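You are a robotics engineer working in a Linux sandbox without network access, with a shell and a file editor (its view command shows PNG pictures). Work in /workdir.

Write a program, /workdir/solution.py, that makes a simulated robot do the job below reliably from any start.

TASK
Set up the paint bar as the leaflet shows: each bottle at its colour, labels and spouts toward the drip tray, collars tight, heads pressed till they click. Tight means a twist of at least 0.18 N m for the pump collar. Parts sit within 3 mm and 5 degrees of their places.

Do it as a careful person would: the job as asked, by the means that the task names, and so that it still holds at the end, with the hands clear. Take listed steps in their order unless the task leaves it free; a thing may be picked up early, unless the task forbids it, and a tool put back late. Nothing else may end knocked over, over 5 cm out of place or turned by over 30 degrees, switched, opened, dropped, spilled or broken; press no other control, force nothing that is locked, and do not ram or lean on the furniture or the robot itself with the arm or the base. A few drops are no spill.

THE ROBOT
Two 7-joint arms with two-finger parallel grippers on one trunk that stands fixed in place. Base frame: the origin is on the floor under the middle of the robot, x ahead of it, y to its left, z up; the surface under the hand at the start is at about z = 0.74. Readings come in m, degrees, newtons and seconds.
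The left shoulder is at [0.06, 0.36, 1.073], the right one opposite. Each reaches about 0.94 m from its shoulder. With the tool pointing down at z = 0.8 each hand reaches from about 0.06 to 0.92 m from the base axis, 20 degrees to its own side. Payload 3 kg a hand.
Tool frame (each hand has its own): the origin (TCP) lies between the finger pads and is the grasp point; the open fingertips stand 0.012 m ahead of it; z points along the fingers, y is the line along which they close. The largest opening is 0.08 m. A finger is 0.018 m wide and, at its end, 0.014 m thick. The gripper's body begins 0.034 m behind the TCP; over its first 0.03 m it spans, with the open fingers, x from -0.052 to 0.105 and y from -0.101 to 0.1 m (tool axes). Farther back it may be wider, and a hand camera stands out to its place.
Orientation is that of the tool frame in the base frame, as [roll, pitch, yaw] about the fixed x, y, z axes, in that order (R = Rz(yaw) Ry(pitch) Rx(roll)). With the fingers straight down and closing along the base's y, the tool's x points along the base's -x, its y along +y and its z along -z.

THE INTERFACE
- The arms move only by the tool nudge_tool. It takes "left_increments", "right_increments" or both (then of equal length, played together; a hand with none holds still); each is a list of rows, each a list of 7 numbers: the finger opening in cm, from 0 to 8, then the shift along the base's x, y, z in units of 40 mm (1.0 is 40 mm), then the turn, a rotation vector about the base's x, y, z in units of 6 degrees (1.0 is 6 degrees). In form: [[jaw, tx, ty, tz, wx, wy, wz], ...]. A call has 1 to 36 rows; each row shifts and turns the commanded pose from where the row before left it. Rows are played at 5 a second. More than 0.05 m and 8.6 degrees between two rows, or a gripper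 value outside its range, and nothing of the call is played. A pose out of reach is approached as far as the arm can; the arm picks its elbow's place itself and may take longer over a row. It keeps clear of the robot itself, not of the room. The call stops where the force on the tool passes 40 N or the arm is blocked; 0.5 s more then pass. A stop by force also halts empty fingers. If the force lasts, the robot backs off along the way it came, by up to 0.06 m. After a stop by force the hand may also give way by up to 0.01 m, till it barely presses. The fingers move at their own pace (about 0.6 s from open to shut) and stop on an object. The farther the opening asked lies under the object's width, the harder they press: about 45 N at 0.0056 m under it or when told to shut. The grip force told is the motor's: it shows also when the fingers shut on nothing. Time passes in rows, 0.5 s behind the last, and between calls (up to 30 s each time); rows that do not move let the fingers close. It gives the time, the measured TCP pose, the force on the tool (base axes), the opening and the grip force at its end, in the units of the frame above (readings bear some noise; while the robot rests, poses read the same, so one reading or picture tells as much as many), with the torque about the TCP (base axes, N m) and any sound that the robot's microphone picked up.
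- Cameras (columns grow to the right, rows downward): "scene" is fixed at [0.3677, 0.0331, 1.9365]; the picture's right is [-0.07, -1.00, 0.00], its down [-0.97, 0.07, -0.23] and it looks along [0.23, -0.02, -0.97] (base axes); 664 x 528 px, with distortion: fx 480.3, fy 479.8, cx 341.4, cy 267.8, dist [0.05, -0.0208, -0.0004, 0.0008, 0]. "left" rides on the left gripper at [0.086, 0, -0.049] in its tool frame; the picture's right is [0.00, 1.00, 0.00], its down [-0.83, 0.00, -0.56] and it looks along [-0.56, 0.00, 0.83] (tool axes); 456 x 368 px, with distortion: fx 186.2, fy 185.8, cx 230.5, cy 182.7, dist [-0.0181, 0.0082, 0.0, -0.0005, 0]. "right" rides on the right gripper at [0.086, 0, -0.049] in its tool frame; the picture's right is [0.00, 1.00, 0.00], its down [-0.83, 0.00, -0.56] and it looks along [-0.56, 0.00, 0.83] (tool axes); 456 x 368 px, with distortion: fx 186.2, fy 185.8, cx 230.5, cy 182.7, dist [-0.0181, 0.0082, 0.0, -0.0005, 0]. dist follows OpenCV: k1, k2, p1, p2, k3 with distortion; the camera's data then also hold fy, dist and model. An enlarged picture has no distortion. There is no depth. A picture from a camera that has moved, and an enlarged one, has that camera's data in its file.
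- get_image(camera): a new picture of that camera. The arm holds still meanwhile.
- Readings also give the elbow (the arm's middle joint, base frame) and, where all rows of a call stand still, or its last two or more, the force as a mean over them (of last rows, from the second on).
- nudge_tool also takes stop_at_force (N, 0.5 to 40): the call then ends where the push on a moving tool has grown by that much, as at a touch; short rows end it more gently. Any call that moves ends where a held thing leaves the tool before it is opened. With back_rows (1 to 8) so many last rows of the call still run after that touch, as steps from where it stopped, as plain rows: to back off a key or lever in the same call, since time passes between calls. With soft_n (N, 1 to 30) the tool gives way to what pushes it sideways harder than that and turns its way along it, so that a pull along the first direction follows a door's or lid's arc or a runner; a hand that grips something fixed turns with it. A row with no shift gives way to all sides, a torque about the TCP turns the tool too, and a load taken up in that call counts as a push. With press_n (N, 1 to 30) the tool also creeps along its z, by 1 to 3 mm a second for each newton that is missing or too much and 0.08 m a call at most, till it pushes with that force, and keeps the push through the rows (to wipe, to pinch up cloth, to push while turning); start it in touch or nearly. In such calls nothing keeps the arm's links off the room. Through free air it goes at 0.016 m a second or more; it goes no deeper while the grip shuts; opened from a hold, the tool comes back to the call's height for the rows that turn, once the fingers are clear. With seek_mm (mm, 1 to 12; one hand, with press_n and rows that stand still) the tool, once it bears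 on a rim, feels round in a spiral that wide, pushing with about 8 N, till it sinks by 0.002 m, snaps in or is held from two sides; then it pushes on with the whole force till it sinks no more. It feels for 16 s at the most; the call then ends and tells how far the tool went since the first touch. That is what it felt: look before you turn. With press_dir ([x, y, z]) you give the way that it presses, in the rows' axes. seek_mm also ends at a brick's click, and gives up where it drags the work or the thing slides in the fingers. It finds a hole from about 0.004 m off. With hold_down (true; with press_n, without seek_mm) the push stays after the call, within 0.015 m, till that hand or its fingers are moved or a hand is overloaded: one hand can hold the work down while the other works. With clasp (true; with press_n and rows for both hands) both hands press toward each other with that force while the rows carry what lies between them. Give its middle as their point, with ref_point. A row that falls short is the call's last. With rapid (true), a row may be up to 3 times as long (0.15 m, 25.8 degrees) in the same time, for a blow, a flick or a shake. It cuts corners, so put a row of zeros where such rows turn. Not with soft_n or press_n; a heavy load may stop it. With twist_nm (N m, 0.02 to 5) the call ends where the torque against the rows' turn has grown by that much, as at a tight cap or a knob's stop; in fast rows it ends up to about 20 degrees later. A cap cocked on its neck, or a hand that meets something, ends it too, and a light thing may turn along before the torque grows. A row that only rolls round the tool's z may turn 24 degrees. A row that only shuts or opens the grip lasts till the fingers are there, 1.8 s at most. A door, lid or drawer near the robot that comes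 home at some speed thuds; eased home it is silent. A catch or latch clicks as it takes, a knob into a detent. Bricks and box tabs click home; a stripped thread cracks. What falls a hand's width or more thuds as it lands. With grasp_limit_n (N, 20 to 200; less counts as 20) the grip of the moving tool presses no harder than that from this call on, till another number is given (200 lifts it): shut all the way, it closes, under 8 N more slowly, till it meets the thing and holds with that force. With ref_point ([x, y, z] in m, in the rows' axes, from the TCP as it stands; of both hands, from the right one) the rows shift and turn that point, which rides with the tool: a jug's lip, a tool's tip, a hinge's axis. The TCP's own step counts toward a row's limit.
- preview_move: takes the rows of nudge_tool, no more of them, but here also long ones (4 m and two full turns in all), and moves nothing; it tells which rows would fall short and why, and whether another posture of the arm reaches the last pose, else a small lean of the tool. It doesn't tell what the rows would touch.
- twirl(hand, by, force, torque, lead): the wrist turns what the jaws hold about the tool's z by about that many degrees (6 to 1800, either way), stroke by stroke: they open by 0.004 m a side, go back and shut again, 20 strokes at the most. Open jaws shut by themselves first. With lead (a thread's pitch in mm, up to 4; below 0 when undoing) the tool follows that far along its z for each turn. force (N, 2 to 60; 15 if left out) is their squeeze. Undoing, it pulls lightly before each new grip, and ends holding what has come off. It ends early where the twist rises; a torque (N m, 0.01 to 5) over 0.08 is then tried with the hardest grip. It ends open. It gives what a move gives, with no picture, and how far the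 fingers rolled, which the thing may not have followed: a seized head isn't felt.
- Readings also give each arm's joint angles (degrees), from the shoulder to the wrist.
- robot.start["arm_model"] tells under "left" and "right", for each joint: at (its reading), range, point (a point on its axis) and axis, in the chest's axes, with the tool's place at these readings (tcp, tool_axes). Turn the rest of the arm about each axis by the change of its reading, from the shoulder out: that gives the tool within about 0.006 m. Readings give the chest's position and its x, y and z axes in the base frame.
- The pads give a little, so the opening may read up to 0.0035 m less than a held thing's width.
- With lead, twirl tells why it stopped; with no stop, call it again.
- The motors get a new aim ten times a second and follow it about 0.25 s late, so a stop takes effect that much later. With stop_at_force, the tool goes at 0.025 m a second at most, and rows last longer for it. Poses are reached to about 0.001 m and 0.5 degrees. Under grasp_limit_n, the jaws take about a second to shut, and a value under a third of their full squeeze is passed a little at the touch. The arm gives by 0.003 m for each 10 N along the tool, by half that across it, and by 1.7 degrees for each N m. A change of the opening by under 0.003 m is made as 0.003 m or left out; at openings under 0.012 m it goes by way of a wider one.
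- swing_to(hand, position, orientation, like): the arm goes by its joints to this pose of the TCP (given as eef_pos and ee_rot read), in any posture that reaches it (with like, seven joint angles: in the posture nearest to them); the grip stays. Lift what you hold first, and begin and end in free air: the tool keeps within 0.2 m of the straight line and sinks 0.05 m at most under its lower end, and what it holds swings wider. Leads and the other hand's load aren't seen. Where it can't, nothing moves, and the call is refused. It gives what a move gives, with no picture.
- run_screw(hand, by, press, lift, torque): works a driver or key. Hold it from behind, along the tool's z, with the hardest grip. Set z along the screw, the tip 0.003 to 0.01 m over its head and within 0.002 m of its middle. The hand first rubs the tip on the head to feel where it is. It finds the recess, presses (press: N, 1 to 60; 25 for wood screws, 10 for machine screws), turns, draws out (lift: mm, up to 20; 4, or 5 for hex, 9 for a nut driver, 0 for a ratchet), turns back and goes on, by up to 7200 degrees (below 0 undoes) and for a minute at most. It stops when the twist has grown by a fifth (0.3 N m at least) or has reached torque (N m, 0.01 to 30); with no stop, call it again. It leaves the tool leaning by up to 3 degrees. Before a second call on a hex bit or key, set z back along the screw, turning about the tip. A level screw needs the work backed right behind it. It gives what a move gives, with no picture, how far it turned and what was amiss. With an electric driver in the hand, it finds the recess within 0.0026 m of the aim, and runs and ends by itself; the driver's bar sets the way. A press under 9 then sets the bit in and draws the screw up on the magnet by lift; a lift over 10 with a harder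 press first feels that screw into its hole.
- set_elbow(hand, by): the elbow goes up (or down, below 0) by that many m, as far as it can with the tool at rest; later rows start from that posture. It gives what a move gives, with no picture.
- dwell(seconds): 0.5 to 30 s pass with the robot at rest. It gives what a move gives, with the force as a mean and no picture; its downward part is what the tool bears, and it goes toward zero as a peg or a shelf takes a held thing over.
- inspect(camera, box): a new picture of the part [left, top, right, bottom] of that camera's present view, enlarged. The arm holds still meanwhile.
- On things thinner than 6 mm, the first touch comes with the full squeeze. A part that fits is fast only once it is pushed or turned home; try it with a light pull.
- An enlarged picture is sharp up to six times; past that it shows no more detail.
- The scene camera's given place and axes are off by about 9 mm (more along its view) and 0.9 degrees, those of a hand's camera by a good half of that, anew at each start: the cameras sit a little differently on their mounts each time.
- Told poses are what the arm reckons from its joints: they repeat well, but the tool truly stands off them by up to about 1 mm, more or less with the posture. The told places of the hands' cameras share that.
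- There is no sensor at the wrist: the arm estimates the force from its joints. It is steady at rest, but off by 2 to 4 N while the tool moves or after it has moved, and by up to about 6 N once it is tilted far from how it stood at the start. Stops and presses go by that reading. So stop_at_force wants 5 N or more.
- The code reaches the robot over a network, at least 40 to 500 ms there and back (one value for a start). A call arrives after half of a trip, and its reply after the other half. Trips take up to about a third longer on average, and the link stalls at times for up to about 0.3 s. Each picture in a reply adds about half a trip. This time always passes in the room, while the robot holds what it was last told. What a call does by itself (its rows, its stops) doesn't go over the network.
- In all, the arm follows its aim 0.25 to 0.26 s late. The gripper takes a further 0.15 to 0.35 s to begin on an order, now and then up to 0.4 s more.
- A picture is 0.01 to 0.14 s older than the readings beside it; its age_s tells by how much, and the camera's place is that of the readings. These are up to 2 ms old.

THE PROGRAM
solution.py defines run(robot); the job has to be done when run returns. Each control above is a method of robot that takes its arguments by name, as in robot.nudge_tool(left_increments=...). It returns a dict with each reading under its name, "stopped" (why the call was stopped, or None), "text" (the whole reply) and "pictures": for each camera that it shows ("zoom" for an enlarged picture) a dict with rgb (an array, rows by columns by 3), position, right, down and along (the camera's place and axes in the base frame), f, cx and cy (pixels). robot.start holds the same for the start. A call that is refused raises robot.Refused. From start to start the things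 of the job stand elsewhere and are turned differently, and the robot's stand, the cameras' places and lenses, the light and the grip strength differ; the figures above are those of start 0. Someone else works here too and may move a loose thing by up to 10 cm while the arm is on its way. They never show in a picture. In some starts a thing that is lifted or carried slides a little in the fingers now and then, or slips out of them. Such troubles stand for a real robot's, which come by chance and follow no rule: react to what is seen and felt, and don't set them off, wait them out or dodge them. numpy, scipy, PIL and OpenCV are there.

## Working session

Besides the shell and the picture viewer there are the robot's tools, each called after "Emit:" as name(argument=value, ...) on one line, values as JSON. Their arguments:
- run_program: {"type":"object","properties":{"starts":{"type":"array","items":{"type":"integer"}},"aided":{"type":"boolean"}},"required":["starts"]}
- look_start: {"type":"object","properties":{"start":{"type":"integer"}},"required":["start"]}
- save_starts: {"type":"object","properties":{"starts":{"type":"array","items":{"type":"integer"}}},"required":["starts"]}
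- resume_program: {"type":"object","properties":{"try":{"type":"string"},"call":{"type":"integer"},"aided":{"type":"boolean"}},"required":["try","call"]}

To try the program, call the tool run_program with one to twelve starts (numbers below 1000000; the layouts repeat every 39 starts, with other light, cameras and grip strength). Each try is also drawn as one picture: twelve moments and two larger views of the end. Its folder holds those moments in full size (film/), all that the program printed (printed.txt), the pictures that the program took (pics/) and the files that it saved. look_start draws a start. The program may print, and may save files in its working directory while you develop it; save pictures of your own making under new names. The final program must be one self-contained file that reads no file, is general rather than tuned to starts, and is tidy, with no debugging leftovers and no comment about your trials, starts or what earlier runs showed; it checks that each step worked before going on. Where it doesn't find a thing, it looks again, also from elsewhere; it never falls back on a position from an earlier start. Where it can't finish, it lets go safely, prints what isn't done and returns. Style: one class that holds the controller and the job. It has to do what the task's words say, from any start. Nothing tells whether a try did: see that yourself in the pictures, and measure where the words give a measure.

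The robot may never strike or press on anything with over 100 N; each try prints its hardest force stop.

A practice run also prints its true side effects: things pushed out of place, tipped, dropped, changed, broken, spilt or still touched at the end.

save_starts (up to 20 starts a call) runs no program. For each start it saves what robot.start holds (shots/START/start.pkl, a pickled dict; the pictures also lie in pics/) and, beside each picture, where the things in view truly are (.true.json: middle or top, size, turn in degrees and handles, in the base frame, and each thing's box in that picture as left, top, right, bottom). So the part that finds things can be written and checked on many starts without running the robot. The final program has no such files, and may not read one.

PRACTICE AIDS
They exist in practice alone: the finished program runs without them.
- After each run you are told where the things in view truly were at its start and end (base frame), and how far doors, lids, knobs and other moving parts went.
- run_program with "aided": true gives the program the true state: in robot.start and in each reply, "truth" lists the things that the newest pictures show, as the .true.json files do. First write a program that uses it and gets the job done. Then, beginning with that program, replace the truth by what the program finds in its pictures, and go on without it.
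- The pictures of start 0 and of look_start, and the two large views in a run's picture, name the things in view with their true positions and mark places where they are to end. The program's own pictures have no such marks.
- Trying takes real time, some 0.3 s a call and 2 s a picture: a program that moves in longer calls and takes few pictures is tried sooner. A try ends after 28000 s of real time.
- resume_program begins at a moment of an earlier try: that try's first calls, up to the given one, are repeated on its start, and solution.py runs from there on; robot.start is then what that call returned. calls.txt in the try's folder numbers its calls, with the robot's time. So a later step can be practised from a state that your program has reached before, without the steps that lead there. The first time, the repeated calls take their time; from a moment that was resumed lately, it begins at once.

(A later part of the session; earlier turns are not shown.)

```bash
cd /workdir && sed -n 1,380p dev/p2_job.py
```

```text
# ---------------------------------------------------------------------------- grips and room

HANDS = {"left": 1, "right": -1}
ALL_ROUND = range(0, 360, 30)

# Where on a part the TCP goes, the headings and leans of the tool, the opening before, the width held
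# and how much less the grip is liked.
GRIPS = {
    "stand": [((0, 3.8, 34), (0, 180), (0, 15, 30, -15), 30, 10.7, 0)]
             + [((x, 30, 34), (90, 270), (0, 12), 44, 24, 0.5) for x in (-37, 37)],
    "tray": [((0, y, 20), (0, 180), (0, 15, 30), 18, 3, 0) for y in (-24.4, 24.4)]
            + [((x, 0, 20), (90, 270), (0, 15), 18, 3, 1.5) for x in (-106.4, 106.4)],
    "grate": [((x, 0, 23), (90, 270), (0, 15, 30), 20, 3.6, 0) for x in (-37, 37)]
             + [((x, 0, 28), (0, 180), (0, 15), 38, 24, 5) for x in (-37, 37)],
    "bottle": [((0, 0, 104), ALL_ROUND, (0, 15, 30), 50, 26.5, 0)],
    "barrel": [((0, 0, 17), ALL_ROUND, (0, 12, 24, 36), 36, 14, 0)],
    "collar": [((0, 0, 19), range(0, 360, 15), (0,), 52, 35, 0)],
    "head": [((0, 0, 22), (90, 270), (0, 12, 24), 46, 27, 0), ((0, 0, 22), (65, 115, 245, 295), (0, 12, 24), 46, 27, 1)],
}
DRAG_GRIPS = ([((x, 34, 34), (90, 270), (0, 12), 40, 19, 0) for x in (-108.5, 108.5)]
              + [((x, y, 34), (0, 180), (0, 15, 30), 30, 10.7, 1) for x in POCKETS for y in (3.8, 64.6)])

# Where a fallen part is pinched, the lines along which the fingers may close, and the width held.
RADIAL = [turn(z=angle)[:3, 0] for angle in range(0, 180, 30)]
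PINCHES = {
    "tray": [((x, 0, 8), [Y], 52) for x in (-75, 75)] + [((x, y, 8), [UP], 16) for x in (-75, 75) for y in (-18, 18)],
    "grate": [((x, 0, 4.5), [Y], 42) for x in (-75, 75)] + [((x, y, 4.5), [UP], 9) for x in (-75, 75) for y in (-16, 16)],
    "bottle": [((0, 0, 44), [X, Y], 48)],
    "barrel": [((0, 0, -16), RADIAL, 17)],
    "collar": [((0, 0, 8), RADIAL, 35), ((0, 0, 8.5), [UP], 17)],
    "head": [((0, 0, 6), RADIAL, 15), ((0, -42, 20), [X, UP], 8)],
}
APPROACH = [shift(0, -30, -70), shift(0, 30, -70), shift(z=-30), np.eye(4)]
PECKS = [(0, 0, 0)] * 2 + [*ring(1.7, 0, 6)[0][0]] + [*ring(3.2, 0, 12)[0][0]]


def make_seat(base, pose, turns=(0,), entry=8.0, rest=0.0, leeway=5.0):
    """On what and where a part sits and how it may be turned; how far above that it enters and first
    rests, and how much higher a touch may come before it means that the part is caught."""
    return SimpleNamespace(base=base, pose=pose, turns=turns, entry=entry, rest=rest, leeway=leeway)


def aimed(point, heading, lean=0.0):
    """A tool pose with the fingers down, the camera looking along the heading and leaning that way."""
    return shift(*point) @ turn(z=heading) @ turn(y=-lean) @ np.diag([-1.0, 1.0, -1.0, 1.0])


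def heading_of(tool):
    return np.degrees(np.arctan2(-tool[..., 1, 0] - tool[..., 0, 1], tool[..., 1, 1] - tool[..., 0, 0]))


def sampled(solids):
    """Points on the solids' edges and flat ends."""
    points = []
    for is_round, low, high in solids:
        if is_round:
            points += [ring(radius, z, 12)[0][0] for radius in (high[0], high[0] / 2) for z in (low[2], high[2])]
            continue
        for gaps in ((6, 999, 999), (999, 6, 999), (999, 999, 12), (18, 18, 999)):
            ticks = [np.linspace(a, b, int((b - a) / gap) + 2) for a, b, gap in zip(low, high, gaps)]
            points.append(np.array(list(itertools.product(*ticks))))
    return np.vstack(points)


@functools.lru_cache
def surface(kind):
    return sampled(SOLIDS[kind])


def middle_of(kind):
    return np.average([(low + high) / 2 for _, low, high in SOLIDS[kind]], 0,
                      [np.prod(high - low) for _, low, high in SOLIDS[kind]])


def extent_of(kind):
    return np.linalg.norm(surface(kind) - middle_of(kind), axis=1).max()


def resting(kind, attitude, place):
    """The pose of a part that rests in that attitude with its middle above the place."""
    foot = np.r_[carry(attitude, middle_of(kind))[:2], carry(attitude, surface(kind))[:, 2].min()]
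    return shift(*(place - foot)) @ attitude


def gap_to(points, solids):
    """The least distance from the points to the solids."""
    least = 99.0
    for is_round, low, high in solids if len(points) else []:
        outside = np.maximum(low - points, points - high)
        if is_round:
            outside[:, :2] = np.c_[np.hypot(points[:, 0], points[:, 1]) - high[0], -np.ones(len(points))]
        least = min(least, np.sqrt((np.maximum(outside, 0.0) ** 2).sum(1).min()))
    return least


def lowest(pose, solids):
    return carry(pose, np.vstack([corners(solid) for solid in solids]))[:, 2].min()


def room_for(tool, opening, obstacles):
    """How far the gripper's body and its fingers stay from the obstacle points and the table."""
    points = carry(inverse(tool), obstacles)
    points = points[(np.abs(points[:, :2]) < 140).all(1) & (points[:, 2] < 40)]
    solids = [(is_round, np.r_[low[:2], min(low[2], -100)], high) for is_round, low, high in gripper_solids(opening)]
    return [min(gap_to(points, group), lowest(tool, group) - TABLE) for group in (solids[:6], solids[6:])]


def make_grips(kind, table=None):
    grips = []
    for point, headings, leans, opening, width, cost in table or GRIPS[kind]:
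        for heading, lean in itertools.product(headings, leans):
            rise = 12 * np.cos(np.radians(lean)) + 10.5 * abs(np.sin(np.radians(lean))) - 12
            grips.append(SimpleNamespace(pose=aimed(point + rise * UP, heading, lean), opening=opening, width=width,
                                         cost=cost + abs(lean) / 12))
    return [grip for grip in grips if gap_to(carry(inverse(grip.pose), surface(kind)), gripper_solids(0)[:6]) > 2]


def make_pinches(kind, pose):
    """Grips from above on a part that lies anyhow."""
    pinches = []
    for point, axes, width in PINCHES[kind]:
        for axis, side, lean, back in itertools.product(axes, (-1, 1), range(-36, 37, 18), (0, 4, 8)):
            closing, tool = side * pose[:3, :3] @ axis, np.eye(4)
            down = unit(closing * closing[2] - UP)
            tool[:3] = np.c_[np.cross(closing, down), closing, down, carry(pose, point) - back * down]
            held = inverse(pose) @ tool @ turn(y=lean)
            if abs(closing[2]) < 0.55 and gap_to(carry(inverse(held), surface(kind)), gripper_solids(width + 4)) > 1:
                pinches.append(SimpleNamespace(pose=held, opening=min(80, width + 22), width=width,
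                                               cost=abs(lean) / 18 + 6 * abs(closing[2]) + back / 6))
    return sorted(pinches, key=lambda pinch: pinch.cost)


def grips_beside(pinch, grips):
    """The grips that one hand can reach while the other holds the pinch; less liked where room is tight."""
    points = carry(pinch.pose, sampled(gripper_solids(pinch.width) + gripper_solids(pinch.opening)[6:]))
    gaps = [min(gap_to(carry(inverse(grip.pose @ stage), points), gripper_solids(grip.opening)) for stage in APPROACH)
            for grip in grips]
    return [SimpleNamespace(**{**vars(grip), "cost": grip.cost + (max(0, 20 - gap) / 6) ** 2})
            for grip, gap in zip(grips, gaps) if gap > 4]


# ---------------------------------------------------------------------------- the controller and the job

FLAT = (5, 5, 2, 0.05, 0.05, 5)
FREE = (5, 5, 4, 8, 8, 8)
SEEN, RECOGNISED = 0.5, 0.62
PITCH, THREAD, TIGHT = 3.0, 900.0, 0.2
NATURAL_JOINTS = [-22, -20, 0, 135, 0, 65, -22]
PARKING = {hand: aimed((470, 530 * side, TABLE + 380), 0) for hand, side in HANDS.items()}


class PaintBar:
    """Finds the parts with the hand cameras and puts them together in the leaflet's order."""

    def __init__(self, robot):
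        self.robot, self.reading = robot, robot.start
        self.openings = dict.fromkeys(HANDS, 80.0)
        self.lenses = {hand: robot.start["pictures"][hand] for hand in HANDS}
        self.mounts = {hand: inverse(self.tool(hand)) @ self.told_camera(self.lenses[hand]) for hand in HANDS}
        self.slack = dict.fromkeys(HANDS, 6.0)
        chest = np.array(robot.start["chest position"])
        self.shoulders = {hand: 1000 * (chest + robot.start["arm_model"][hand]["point"][0]) for hand in HANDS}
        self.things = []
        self.stand, self.board, self.leaflet, self.tray, self.grate = (
            self.add(kind) for kind in ("stand", "board", "leaflet", "tray", "grate"))
        self.bottles = [self.add("bottle", paint) for paint in PAINTS]
        self.collars = [self.add("collar") for _ in PAINTS]
        self.barrels = [self.add("barrel", base=self.board, pose=shift(x, 92.5, 96)) for x in RACK_PLACES]
        self.heads = [self.add("head", base=self.board, pose=shift(x, 12.5, 20)) for x in RACK_PLACES]
        self.pockets = {}
        self.clicked = False

    # ------------------------------------------------------------------------ what is where

    def add(self, kind, paint=None, base=None, pose=None):
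        """A thing's pose is counted from its base: another thing, a hand or, with none, the robot."""
        thing = SimpleNamespace(number=len(self.things), kind=kind, paint=paint, base=base, pose=pose,
                                name=f"{paint} {kind}" if paint else kind, seat=None, origin=None, shots=[], twists=[],
                                lost=False, fell=False, fast=False, done=False)
        self.things.append(thing)
        return thing

    def frame(self, base):
        if base is None:
            return np.eye(4)
        return self.tool(base) if isinstance(base, str) else self.where(base)

    def where(self, thing):
        return self.frame(thing.base) @ thing.pose

    def set_where(self, thing, pose):
        thing.pose = inverse(self.frame(thing.base)) @ pose

    def rebase(self, thing, base):
        pose = self.where(thing)
        thing.base = base
        self.set_where(thing, pose)

    def root(self, thing):
        return self.root(thing.base) if isinstance(thing.base, SimpleNamespace) else thing

    def held(self, hand):
        return next((thing for thing in self.things if thing.base == hand), None)

    def others(self, *left_out):
        """The things that have been found and are in no hand."""
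        return [thing for thing in self.things if self.root(thing).pose is not None
                and not isinstance(thing.base, str) and not any(thing is other for other in left_out)]

    def obstacles(self, *left_out):
        return np.vstack([carry(self.where(thing), surface(thing.kind)) for thing in self.others(*left_out)]
                         + [np.zeros((1, 3))])

    def safe_height(self):
        return 18 + max([TABLE + 136] + [carry(self.where(thing), surface(thing.kind))[:, 2].max()
                                         for thing in self.others(self.leaflet)])

    # ------------------------------------------------------------------------ moving the arms

    def tool(self, hand):
        pose = shift(*(1000 * np.array(self.reading[hand + "_eef_pos"])))
        pose[:3, :3] = Rotation.from_euler("xyz", self.reading[hand + "_ee_rot"], degrees=True).as_matrix()
        return pose

    def width(self, hand):
        return 1000 * self.reading[hand + "_width"]

    def posture(self, hand, tool):
        """The wrist's distance from the shoulder, the heading at the middle of its roll, and the roll."""
        arm, fingers = tool[..., :3, 3] - self.shoulders[hand], tool[..., :3, 2]
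        flange = arm - 207 * fingers
        along = (flange * fingers).sum(-1)
        reach = np.hypot(along, np.linalg.norm(np.cross(flange, fingers), axis=-1) - 88)
        middle = np.degrees(np.arctan2(arm[..., 1], arm[..., 0])) - 45 * HANDS[hand]
        return reach, middle, wrap(heading_of(tool) - middle)

    def strain(self, hand, tool):
        """How awkward a tool pose is for the arm; infinite where it is out of reach."""
        reach, _, roll = self.posture(hand, tool)
        cost = (np.maximum(reach - 660, 0) / 22) ** 2 + (np.maximum(np.abs(roll) - 110, 0) / 25) ** 2
        return np.where((reach < 710) & (reach > 240) & (np.abs(roll) < 148), cost, np.inf)

    def route(self, hand, start, goal, pace, spin=8.0):
        """Poses from start to goal, turning the way that keeps the wrist within its range."""
        ends = []
        for pose in (start, goal):
            heading = sum(self.posture(hand, pose)[1:])
            ends.append(np.r_[pose[:3, 3], heading, rotvec(pose @ inverse(aimed((0, 0, 0), heading)))])
        if abs(ends[1][3] - ends[0][3]) > 330:
            ends[1][3] = ends[0][3] + wrap(ends[1][3] - ends[0][3])
        span = ends[1] - ends[0]
        count = np.ceil(max(np.linalg.norm(span[:3]) / pace, (abs(span[3]) + np.linalg.norm(span[4:])) / spin))
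        return [shift(*value[:3]) @ turn(*value[4:]) @ aimed((0, 0, 0), value[3])
                for value in np.linspace(*ends, int(count) + 1)[1:]]

    def heed(self, hand, reply):
        """Takes in the reply to a move.  False if something stopped the hand."""
        self.reading, load = reply, self.held(hand)
        self.clicked |= "snap" in reply["text"] or "click" in reply["text"]
        if load and (self.width(hand) < load.width / 2 or "left the tool" in (reply["stopped"] or "")):
            self.rebase(load, None)
            load.lost = load.fell = True
            raise RuntimeError(f"the {load.name} has slipped out of the fingers")
        return not reply["stopped"]

    def drive(self, hand, poses, opening=None, rest=1, **guard):
        """Leads the tool through the poses.  False if something stopped it."""
        if opening is not None:
            self.openings[hand] = opening
        steps = [difference(pose, before) for before, pose in zip([self.tool(hand)] + poses, poses)]
        rows = [[self.openings[hand] / 10] + (step / (40, 40, 40, 6, 6, 6)).tolist()
                for step in steps + [np.zeros(6)] * rest]
        return all(self.heed(hand, self.robot.nudge_tool(**{hand + "_increments": rows[first:first + 36]}, **guard))
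                   for first in range(0, len(rows), 36))

    def swing(self, hand, goal):
        """Goes to the goal by the joints, in the most natural posture."""
        angles = Rotation.from_matrix(goal[:3, :3]).as_euler("xyz", degrees=True)
        if not self.heed(hand, self.robot.swing_to(hand=hand, position=(goal[:3, 3] / 1000).tolist(),
                                                   orientation=angles.tolist(), like=NATURAL_JOINTS)):
            raise RuntimeError("the arm was stopped in its swing")

    def move(self, hand, goal, pace, **options):
        return self.drive(hand, self.route(hand, self.tool(hand), goal, pace), **options)

    def rise(self, hand, height, pace=10):
        if not self.move(hand, self.within_reach(hand, shift(z=height) @ self.tool(hand)), pace):
            raise RuntimeError("the hand was stopped on its way up")

    def settle(self, hand, goal):
        """A short move in free air, corrected until the readings agree with the goal."""
        for gain in (1.0, 0.6, 0.6):
            miss = difference(goal, self.tool(hand))
            if np.linalg.norm(miss[:3]) < 0.5 and np.linalg.norm(miss[3:]) < 0.25:
                return
            if not self.move(hand, nudged(self.tool(hand), gain * miss), 8):
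                raise RuntimeError("the hand was stopped above its goal")
        if np.linalg.norm(difference(goal, self.tool(hand))[:3]) > 2:
            raise RuntimeError("the arm falls short of its goal")

    def lower(self, hand, goal, pace=3.0, force=7):
        """Goes to the goal gently.  True if it ended at a touch."""
        return not self.move(hand, goal, pace, stop_at_force=force)

    def set_jaws(self, hand, opening, squeeze=200):
        self.drive(hand, [], opening=opening, rest=3, grasp_limit_n=squeeze)

    def within_reach(self, hand, tool):
        inward = unit((self.shoulders[hand] - tool[:3, 3]) * (1, 1, 0))
        while self.posture(hand, tool)[0] > 712:
            tool = shift(*(2 * inward)) @ tool
        return tool

    def underside(self, hand, tool):
        """The height of the lowest point of the gripper and what it holds."""
        load = self.held(hand)
        heights = [lowest(tool, gripper_solids(self.openings[hand]))]
        return min(heights + ([lowest(tool @ load.pose, SOLIDS[load.kind])] if load else []))

    def room_along(self, hand, poses):
        obstacles, load = self.obstacles(), self.held(hand)
        gaps = [min(room_for(pose, self.openings[hand], obstacles)) for pose in poses]
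        if load:
            gaps += [gap_to(carry(inverse(pose @ load.pose), obstacles), SOLIDS[load.kind]) for pose in poses]
        return min(gaps, default=99.0)

    def travel(self, hand, goal, opening=None, height=None):
        """Goes up, across above all things, and down to the goal."""
        if opening is not None:
            self.openings[hand] = opening
        start, pace = self.tool(hand), 25 if self.held(hand) else 40
        for extra in range(0, 181, 20):
            floor = (height or self.safe_height()) + extra
            up, over = (self.within_reach(hand, shift(z=max(0, floor - self.underside(hand, pose))) @ pose)
                        for pose in (start, goal))
            across = self.route(hand, up, over, pace)
            if self.room_along(hand, across[::2]) > 9:
                break
        if not self.drive(hand, self.route(hand, start, up, pace) + across + self.route(hand, over, goal, 15)):
            raise RuntimeError("the hand was stopped on its way")
        if abs(self.reading[hand + "_joint angles"][2]) > 25:
            self.heed(hand, self.robot.set_elbow(hand=hand, by=0.3))

    def park(self, hand):
        if np.linalg.norm(self.tool(hand)[:3, 3] - PARKING[hand][:3, 3]) > 20:
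            self.travel(hand, PARKING[hand])
        if abs(self.reading[hand + "_joint angles"][2]) > 25:
            self.swing(hand, PARKING[hand])

    def nearest_hand(self, thing):
        return min(HANDS, key=lambda hand: np.linalg.norm(self.where(thing)[:3, 3] - self.shoulders[hand]))

    def use(self, hand):
        """Gets the other hand out of the way."""
        self.park(next(other for other in HANDS if other != hand))

    # ------------------------------------------------------------------------ looking

    @staticmethod
    def told_camera(picture):
        pose = shift(*(1000 * np.array(picture["position"])))
        pose[:3, :3] = Rotation.from_matrix(np.c_[picture["right"], picture["down"], picture["along"]]).as_matrix()
        return pose

    def camera(self, shot):
        return shot.tool @ self.mounts[shot.hand]

    def shoot(self, hand, things=(), margin=14.0):
        """A picture from where the hand is: enlarged round the things, or whole."""
        if things:
            lens = self.lenses[hand]
            size = np.array(lens["rgb"].shape[1::-1])
            points = carry(inverse(self.tool(hand) @ self.mounts[hand]),
                           np.vstack([carry(self.where(thing), surface(thing.kind)) for thing in things]))
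            depth = np.maximum(points[:, 2:], 40.0)
            low, high = (np.clip((lens["cx"], lens["cy"]) + lens["f"] * bound((points[:, :2] + pad) / depth, axis=0),
                                 0, size) for bound, pad in ((np.min, -margin), (np.max, margin)))
            half = max(((high - low) / size).max(), 1 / 6) * size / 2
```

```bash
cd /workdir && sed -n 380,760p dev/p2_job.py
```

```text
            half = max(((high - low) / size).max(), 1 / 6) * size / 2
            middle = np.clip((low + high) / 2, half, size - half)
            reply = self.robot.inspect(camera=hand, box=np.rint(np.r_[middle - half, middle + half]).astype(int).tolist())
        else:
            reply = self.robot.get_image(camera=hand)
        self.reading = {**self.reading, **reply}
        shot = make_shot(reply["pictures"]["zoom" if things else hand], hand, self.tool(hand), self.width(hand),
                         self.mounts[hand], self.slack[hand])
        shot.loads = [(load, self.where(load)) for load in map(self.held, HANDS) if load]
        shot.grippers = [(self.tool(other), gripper_solids(self.width(other))) for other in HANDS
                         if other != hand and self.held(other)]
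        return shot

    def views(self, thing, shots):
        """Each shot with its camera and the solids that may hide the thing in it."""
        near = [(other, self.where(other)) for other in self.others(thing, self.leaflet)
                if np.linalg.norm(self.where(other)[:2, 3] - self.where(thing)[:2, 3]) < 280]
        return [(shot, self.camera(shot),
                 shot.grippers + [(pose, SOLIDS[other.kind]) for other, pose in near + shot.loads if other is not thing])
                for shot in shots]

    def vantages(self, hand, thing, count, slant=22, sideways=(0,), liked=None):
        """Tool poses from which the camera sees the thing well, from differing sides."""
        points = carry(self.where(thing), surface(thing.kind))
        points = points[points[:, 2] > points[:, 2].max() - 60]
        middle = (points.min(0) + points.max(0)) / 2
        radius = np.linalg.norm(points - middle, axis=1).max()
        points = points[::len(points) // 40 + 1]
        blockers = [(inverse(self.where(other)), SOLIDS[other.kind]) for other in self.others(thing, self.leaflet)
                    if np.linalg.norm(self.where(other)[:2, 3] - middle[:2]) < 230]
        floor, sheet, options = self.safe_height() + 2, carry(self.where(self.leaflet), surface("leaflet")), []
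        for heading, lean, aside in itertools.product(range(0, 360, 20), (0, 15, 30), sideways):
            ray = aimed((0, 0, 0), heading, slant + lean)[:3, 2]
            tool = aimed((0, 0, 0), heading, lean)
            tool[:3, 3] = middle - max(150, 2 * radius) * ray + aside * tool[:3, 1] - carry(tool, self.mounts[hand][:3, 3])
            tool = shift(*(-ray * max(0, floor - self.underside(hand, tool)) / -ray[2])) @ tool
            cost = float(self.strain(hand, tool)) + lean / 10
            if np.isfinite(cost) and min(room_for(tool, 80, sheet)) > 25:
                eye = (tool @ self.mounts[hand])[:3, 3]
                blocked = np.any([hidden(carry(back, points), carry(back, eye), solids) for back, solids in blockers]
                                 + [np.zeros(len(points), bool)], axis=0)
                cost += 10 * blocked.mean() + abs(self.posture(hand, tool)[2] - self.posture(hand, self.tool(hand))[2]) / 150
                cost += 0 if liked is None else abs(wrap(heading - liked)) / 15
                options.append((cost, heading, aside, tool))
        if not options:
            raise RuntimeError(f"the {hand} camera can't get a view of the {thing.name}")
        chosen, apart = [], min(90, 300 / count)
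        for number in range(count):
            chosen.append(min(options, key=lambda option: option[0] + 9 * (option[2] != sideways[number % len(sideways)])
                              + sum(8 * max(0, 1 - abs(wrap(option[1] - other[1])) / apart) for other in chosen)))
        return sorted((option[3] for option in chosen), key=lambda tool: self.posture(hand, tool)[2])

    def look_at(self, hand, thing, count, margin=14.0, **wishes):
        self.use(hand)
        shots = []
        for tool in self.vantages(hand, thing, count, **wishes):
            self.travel(hand, tool, opening=None if self.held(hand) else 80)
            shots.append(self.shoot(hand, [thing], margin))
        return shots

    def rests(self, thing, views, radius):
        """For each way in which a loose part may lie near its place, the pose that meets most edges."""
        middle = carry(self.where(thing), middle_of(thing.kind))
        heights = {TABLE}
        for other in self.others(thing, self.leaflet):
            below = carry(inverse(self.where(other)), middle)[:2]
            heights |= {round(self.where(other)[2, 3] + high[2]) for _, low, high in SOLIDS[other.kind]
                        if np.all((low[:2] - 20 < below) & (below < high[:2] + 20)) and min((high - low)[:2]) > 40}
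        yaws = np.arange(0, 360, 300 / extent_of(thing.kind))
        return [search_edges(thing.kind, [resting(thing.kind, turn(z=yaw) @ attitude, (*middle[:2], z))
                                          for yaw in yaws for z in heights], views, radius)
                for attitude in RESTS[thing.kind]]

    def fit(self, thing, shots, radius, yaws=(0,), needed=SEEN):
        """Looks for the thing's outline within radius of where it should be, and takes what it finds."""
        views, pose = self.views(thing, shots), self.where(thing)
        anyhow = thing.base is None and (thing.fell or thing.kind == "collar")
        spread, windows, plane = FLAT, (5, 4, 3, 2, 2), (X, Y)
        if anyhow or thing.base in tuple(HANDS):
            spread, windows, plane = FREE, (8, 6) + windows, shots[-1].tool[:3, :2].T
        elif thing.base is None:
            spread, pose = (5, 5, 0.3, 0.05, 0.05, 5), shift(z=TABLE - pose[2, 3]) @ pose
        elif thing.kind in ("barrel", "head"):
            spread = (5, 5, 2 if thing.kind == "head" and thing.base is not self.board else 0.4, 1, 1, 5)
        starts = [pose]
        if thing.base and thing.kind in ("tray", "grate") and spread is FLAT:
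            level, high = self.goal(thing.seat, min(thing.seat.turns, key=lambda yaw: self.turned(thing, yaw))), thing.seat.entry
            spread = (1.5, 1.5, 0.3, 0.1, 0.1, 0.7)
            starts = [level @ shift(2 * end, 0, abs(end) * high / 2) @ turn(y=-0.27 * end * high) for end in (0, -1, 1)]
        elif radius and anyhow:
            starts = self.rests(thing, views, radius)
        elif radius:
            starts.append(search_edges(thing.kind, [nudged(pose, (0, 0, 0, 0, 0, yaw)) for yaw in yaws], views, radius, plane))
        found = max((fit_edges(thing.kind, start, views, spread, windows) for start in starts), key=lambda found: found.share)
        if found.share < needed or found.weakest < UNSURE + 0.05:
            return False
        self.set_where(thing, found.pose)
        thing.shots = shots
        return True

    def measure(self, hand, thing, radius=12, **wishes):
        yaws = (0,) if thing.kind in ("barrel", "collar") else np.arange(-6, 7, 1.5)
        return self.fit(thing, self.look_at(hand, thing, 2, **wishes), radius, yaws)

    def locate(self, hand, thing):
        """Measures the thing from close by, looking over the whole table again if it isn't there."""
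        for _ in range(2):
            if self.measure(hand, thing):
                return
            self.survey()
        if not self.measure(hand, thing, 16, slant=32):
            raise RuntimeError(f"the {thing.name} can't be found")

    def still_there(self, hand, thing):
        """Takes one more picture of the thing.  False if that shows it gone; else it adds to the measure."""
        shot, before = self.shoot(hand, [thing], 8), self.where(thing)
        for windows in ((3, 2), (8, 6, 4, 3, 2)):
            found = fit_edges(thing.kind, before, self.views(thing, [shot]), (1, 1, 0.3, 0.3, 0.3, 1), windows)
            if found.share > SEEN and found.weakest > UNSURE - 0.05:
                self.fit(thing, thing.shots + [shot], 0)
                return True
        return found.share == 0 and found.weakest == UNSURE

    def survey(self, refine=True, without=None):
        """Looks over the whole table with both cameras and finds all that lies loose on it."""
        shots = []
        for hand, side in HANDS.items():
            if self.held(hand) is None:
                self.use(hand)
                for x, y, heading in ((470, 420, 0), (470, 100, 0), (700, 100, 80), (700, 440, -80)):
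                    self.travel(hand, aimed((x, side * y, TABLE + 370), side * heading), opening=80)
                    shots.append(self.shoot(hand))
                self.park(hand)
        for shot in shots:
            shot.shares = colour_shares(shot, self.camera(shot))
        loose = [thing for thing in self.things if thing.base is None and thing is not without
                 and (thing.pose is None or thing.kind == "collar" or not self.fit(thing, shots, 8))]
        for sort in dict.fromkeys((thing.kind, thing.paint) for thing in loose):
            alike = [thing for thing in loose if (thing.kind, thing.paint) == sort]
            for thing, pose in zip(alike, self.spots(alike[0], shots, 0.35)):
                thing.pose = pose
        for thing in loose:
            if thing.pose is None:
                raise RuntimeError(f"the {thing.name} is nowhere to be seen")
        if refine:
            self.refine(shots)
        return shots

    def spots(self, thing, shots, least, near=None):
        """Upright poses at the best matches of the thing's colours; near is where it is likeliest."""
        yaws = {"tray": range(0, 180, 4), "grate": range(0, 180, 4), "stand": range(0, 360, 6), "board": range(0, 360, 6),
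                "leaflet": range(0, 360, 6)}.get(thing.kind, (0,))
        score, places, best_yaws = find_pattern(colour_pattern(thing.kind, thing.paint), shots,
                                                list(map(self.camera, shots)), ((240, 1020), (-640, 680)), yaws)
        if near is not None:
            score *= 0.5 + 0.5 * np.exp(-np.linalg.norm(places - near[:2], axis=2) / 250)
        while score.max() > least:
            peak = np.unravel_index(score.argmax(), score.shape)
            yield shift(*places[peak], TABLE) @ turn(z=best_yaws[peak])
            score[np.linalg.norm(places - places[peak], axis=2) < max(32, 0.6 * extent_of(thing.kind))] = -1

    def hunt(self, thing):
        """Finds a part that has fallen or been moved: on a seat close by, else wherever its colours show."""
        last, kept = self.where(thing), (thing.base, thing.pose)
        thing.base = thing.pose = None
        try:
            shots = self.survey(without=thing)
            for seat in (thing.origin, thing.seat) if thing.kind in ("barrel", "collar", "head") else ():
                if seat and seat.base and np.linalg.norm((self.goal(seat) - last)[:2, 3]) < 30:
                    thing.base, thing.pose = seat.base, shift(z=seat.rest) @ seat.pose
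                    if self.measure(self.nearest_hand(thing), thing):
                        return
            for shot in shots:
                clear = np.ones(shot.free.shape, np.uint8)
                for other in self.others(thing, self.stand, self.board, self.tray, self.grate):
                    blot(clear, shot, inverse(self.camera(shot)) @ self.where(other), SOLIDS[other.kind], 3)
                shot.shares = {name: share * clear for name, share in shot.shares.items()}
            thing.base, thing.fell, extent = None, True, extent_of(thing.kind)
            for spot in [*itertools.islice(self.spots(thing, shots, 0.12, last[:3, 3]), 5), last]:
                thing.pose = resting(thing.kind, RESTS[thing.kind][-1], (*spot[:2, 3], TABLE))
                close = self.look_at(self.nearest_hand(thing), thing, 3, 15 + 0.6 * extent, slant=28)
                if self.fit(thing, close, 18 + extent / 8, needed=RECOGNISED):
                    return
            raise RuntimeError(f"the {thing.name} can't be found")
        except RuntimeError:
            thing.base, thing.pose = kept
            raise

    def refine(self, shots):
        for thing in self.things:
            if thing.base is None and thing.pose is not None and thing.kind != "collar":
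                yaws = range(0, 90, 6) if thing.kind == "bottle" else np.arange(-6, 7, 1.5)
                self.fit(thing, shots, 70 if thing is self.leaflet else 16, yaws)

    def calibrate(self, hand):
        """Finds how the camera sits on the hand, from views of the stand from many sides."""
        shots = self.look_at(hand, self.stand, 6, margin=25, sideways=(-60, 60))
        views, pose = self.views(self.stand, shots), self.where(self.stand)
        pose[2, 3] = TABLE
        pose = search_edges("stand", [nudged(pose, (0, 0, 0, 0, 0, yaw)) for yaw in np.arange(-6, 7, 1.5)], views, 16)
        found = fit_edges("stand", pose, views, (20, 20, 0.01, 0.01, 0.01, 5),
                          (16, 14, 12, 10, 8, 6, 5, 4, 3, 2, 2), [6, 6, 6, 0.7, 0.7, 0.7])
        if found.weakest < 0.6:
            raise RuntimeError("the stand isn't where it was seen")
        self.stand.pose, self.mounts[hand], self.slack[hand] = found.pose, self.mounts[hand] @ found.mount, 1.5
        return shots

    def read_strips(self, shots):
        """Which pocket bears which colour."""
        evidence = np.zeros((3, 3))
        for shot in shots:
            shares = colour_shares(shot, self.camera(shot))
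            for column, x in enumerate(POCKETS):
                points = carry(inverse(self.camera(shot)) @ self.where(self.stand), line((x - 18, 3, 42), (x + 18, 3, 42), 9)[0])
                evidence[:, column] += [sample(shares[paint], project(shot, points)[None]).mean() for paint in PAINTS]
        order = max(itertools.permutations(range(3)), key=lambda order: evidence[range(3), order].sum())
        if evidence[range(3), order].min() < 1:
            raise RuntimeError("the colours on the stand can't be read")
        self.pockets = {paint: POCKETS[column] for paint, column in zip(PAINTS, order)}

    def label_turn(self, bottle, shots):
        """By how much the bottle's frame must be turned for its front to be the label; None if not seen yet.

        The label is told by its print: the other faces are smooth.
        """
        area = np.array(list(itertools.product(range(-12, 13, 3), [-24.3], range(46, 77, 3))))
        details = {}
        for quarter, (shot, camera, blockers) in itertools.product(range(0, 360, 90), self.views(bottle, shots)):
            face = self.where(bottle) @ turn(z=quarter)
            points, eye = carry(face, area), camera[:3, 3]
            pixels = project(shot, carry(inverse(camera), points))[None]
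            seen = sample(shot.free, pixels)[0] > 0.99
            for place, solids in blockers:
                seen &= ~hidden(carry(inverse(place), points), carry(inverse(place), eye), solids, -2)
            whiteness = np.where(seen, np.log(sample(shot.image, pixels)[0].min(1) + 60), np.nan)
            bends = np.abs(np.diff(whiteness.reshape(9, -1), 2))
            if unit(eye - points.mean(0)) @ face[:3, 1] < -0.2 and np.isfinite(bends).sum() > 30:
                details.setdefault(quarter, []).append(np.nanmean(bends))
        labels = [quarter for quarter, values in details.items() if np.median(values) > 0.085]
        labels = labels or [quarter for quarter in range(0, 360, 90) if quarter not in details]
        return labels[0] if len(labels) == 1 else None

    def find_label(self, hand, bottle):
        shots = list(bottle.shots)
        for count in (0, 3, 5):
            shots += self.look_at(hand, bottle, count, slant=40) if count else []
            quarter = self.label_turn(bottle, shots)
            if quarter is not None:
                bottle.pose = bottle.pose @ turn(z=quarter)
                return
        raise RuntimeError(f"the label of the {bottle.name} can't be made out")

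    # ------------------------------------------------------------------------ planning

    def seats(self):
        """Each part in its turn, with its seat."""
        yield self.tray, make_seat(self.stand, shift(0, RECESS_Y, 10), (0, 180), 6, leeway=4)
        yield self.grate, make_seat(self.tray, shift(z=3), (0, 180), 13, leeway=7)
        for bottle in self.bottles:
            yield bottle, make_seat(self.stand, shift(self.pockets[bottle.paint], POCKET_Y, 12), (0,), 30, leeway=15)
        for bottle, barrel in zip(self.bottles, self.barrels):
            yield barrel, make_seat(bottle, shift(z=112), ALL_ROUND, 85, leeway=15)
        for barrel, collar in zip(self.barrels, self.collars):
            yield collar, make_seat(barrel, shift(z=-12), ALL_ROUND, 52, 7.5)
        for barrel, head in zip(self.barrels, self.heads):
            yield head, make_seat(barrel, shift(z=26), (0,), 14, 10.5)

    def goal(self, seat, yaw=0.0):
        """Where a part is to end: upright, and turned like the stand (the grate like its tray)."""
        if seat.base in (None, self.board):
            return self.frame(seat.base) @ seat.pose
        like = self.tray if seat.base is self.tray else self.stand
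        return shift(*(self.where(seat.base) @ seat.pose)[:3, 3]) @ turn(z=yaw_of(self.where(like)) + yaw)

    def turned(self, thing, yaw):
        """By how much the thing is turned from its goal."""
        return abs(wrap(yaw_of(self.where(thing)) - yaw_of(self.goal(thing.seat, yaw))))

    def plan(self, thing, seat, hands=HANDS, grips=None, handed=False):
        """The hand, grip and final turn with which the thing is best taken and put on its seat, or None.

        A thing that is handed over needn't be reached where it lies.
        """
        grips = grips or make_grips(thing.kind)
        holds = np.array([grip.pose for grip in grips])
        goals = np.array([shift(z=seat.rest) @ self.goal(seat, yaw) for yaw in seat.turns])
        picks, places = self.where(thing) @ holds, goals[None] @ holds[:, None]
        options = []
        for hand in hands:
            costs = np.maximum(self.strain(hand, places), self.strain(hand, shift(z=seat.entry - seat.rest + 20) @ places))
            costs += np.array([grip.cost for grip in grips])[:, None]
            if not handed:
                costs += np.maximum(self.strain(hand, picks), self.strain(hand, shift(z=self.lift_for(thing)) @ picks))[:, None]
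                costs += np.abs(self.posture(hand, picks)[2][:, None] - self.posture(hand, places)[2]) / 200
            options += [(costs[index], hand, index) for index in zip(*np.nonzero(np.isfinite(costs)))]
        obstacles, best, weighed = self.obstacles(thing), None, 0

        @functools.lru_cache(None)
        def crowding(number, place=None):
            if handed and place is None:
                return 0.0
            tool = picks[number] if place is None else places[number, place]
            body, fingers = np.min([room_for(shift(z=z) @ tool, grips[number].opening, obstacles) for z in (0, 30)], axis=0)
            return (max(0, 22 - body) / 7) ** 2 + (max(0, 5 - fingers) / 3) ** 2 if body > 4 and fingers > 0.5 else np.inf

        for cost, hand, (number, place) in sorted(options):
            if best and (cost > best.cost or weighed > 12):
                break
            if np.isfinite(crowding(number)) and np.isfinite(crowding(number, place)):
                cost, weighed = cost + crowding(number) + crowding(number, place), weighed + 1
                if best is None or cost < best.cost:
                    best = SimpleNamespace(cost=cost, hand=hand, grip=grips[number], yaw=seat.turns[place])
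        return best

    def plan_pass(self, thing, seat):
        """The plans of the hand that pinches a fallen thing and of the hand that takes it from there."""
        lying, grips, best = make_seat(None, self.where(thing)), make_grips(thing.kind), (np.inf, None, None)
        firsts = [self.plan(thing, lying, [hand], [pinch]) for pinch in make_pinches(thing.kind, lying.pose) for hand in HANDS]
        for number, first in enumerate(sorted(filter(None, firsts), key=lambda plan: plan.cost)):
            if first.cost > best[0] or (best[1] and number > 40):
                break
            beside = grips_beside(first.grip, grips)
            second = beside and self.plan(thing, seat, [hand for hand in HANDS if hand != first.hand], beside, handed=True)
            if second and first.cost + second.cost < best[0]:
                best = first.cost + second.cost, first, second
        return best[1:]

    @staticmethod
    def lift_for(thing):
        return 105 if thing.kind == "barrel" else 36

    def trouble_at(self, place):
        """How awkward the whole job would be with the stand at that place."""
        kept = [(thing.base, thing.pose) for thing in self.things]
        self.stand.pose, total = place, 0.0
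        for thing, seat in self.seats():
            plan = self.plan(thing, seat)
            total += plan.cost if plan else 60
            thing.base, thing.pose = seat.base, seat.pose
        for thing, (base, pose) in zip(self.things, kept):
            thing.base, thing.pose = base, pose
        return total

    def stand_gaps(self, places):
        """How far the stand would stay from all other things at each of the places."""
        obstacles = np.unique(np.rint(self.obstacles(self.stand)[:, :2] / 6) * 6, axis=0)
        gaps = (np.maximum(np.abs((obstacles - place[:2, 3]) @ place[:2, :2]) - (118, 70), 0) for place in places)
        return [np.sqrt((gap ** 2).sum(1).min()) for gap in gaps]

    def stand_places(self):
        """Free places for the stand that both arms reach, the likeliest first."""
        start, tools = self.where(self.stand), np.array([aimed((x, POCKET_Y, 190), 0) for x in POCKETS])
        places = [shift(x, y, TABLE) @ turn(z=yaw_of(start) + yaw)
                  for x, y, yaw in itertools.product(range(440, 781, 20), range(-200, 201, 20), range(-90, 91, 15))]
        ranked = []
        for place, gap in zip(places, self.stand_gaps(places)):
            reach, step = max(self.posture(hand, place @ tools)[0].max() for hand in HANDS), difference(place, start)
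            if reach < 700 and gap > 12:
                effort = np.linalg.norm(step[:2]) / 60 + abs(step[5]) / 25
                ranked.append((effort + (max(0, reach - 650) / 12) ** 2 + (max(0, 60 - gap) / 12) ** 2, effort, place))
        chosen = []
        for _, effort, place in sorted(ranked, key=lambda item: item[0]):
            if len(chosen) < 5 and all(np.abs(difference(place, other) / (45, 45, 1, 1, 1, 25)).max() > 1 for _, other in chosen):
                chosen.append((effort, place))
        return chosen

    # ------------------------------------------------------------------------ taking and putting

    def close_on(self, thing, plan, offset):
        """Goes in to the grip from that offset and shuts the fingers."""
        hand, grip = plan.hand, plan.grip
        target = self.where(thing) @ grip.pose
        self.settle(hand, shift(*offset) @ target)
        if self.lower(hand, target, 5) and (self.tool(hand) - target)[:3, 3] @ unit(offset) > 2:
            raise RuntimeError(f"the fingers met something on their way to the {thing.name}")
        self.settle(hand, target)
        self.set_jaws(hand, 0)
        if not max(grip.width - 4, 0.8) < self.width(hand) < grip.width + 2.5:
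            raise RuntimeError(f"the fingers missed the {thing.name}")
        self.rebase(thing, hand)
        thing.width, thing.as_taken = self.width(hand), thing.pose
```

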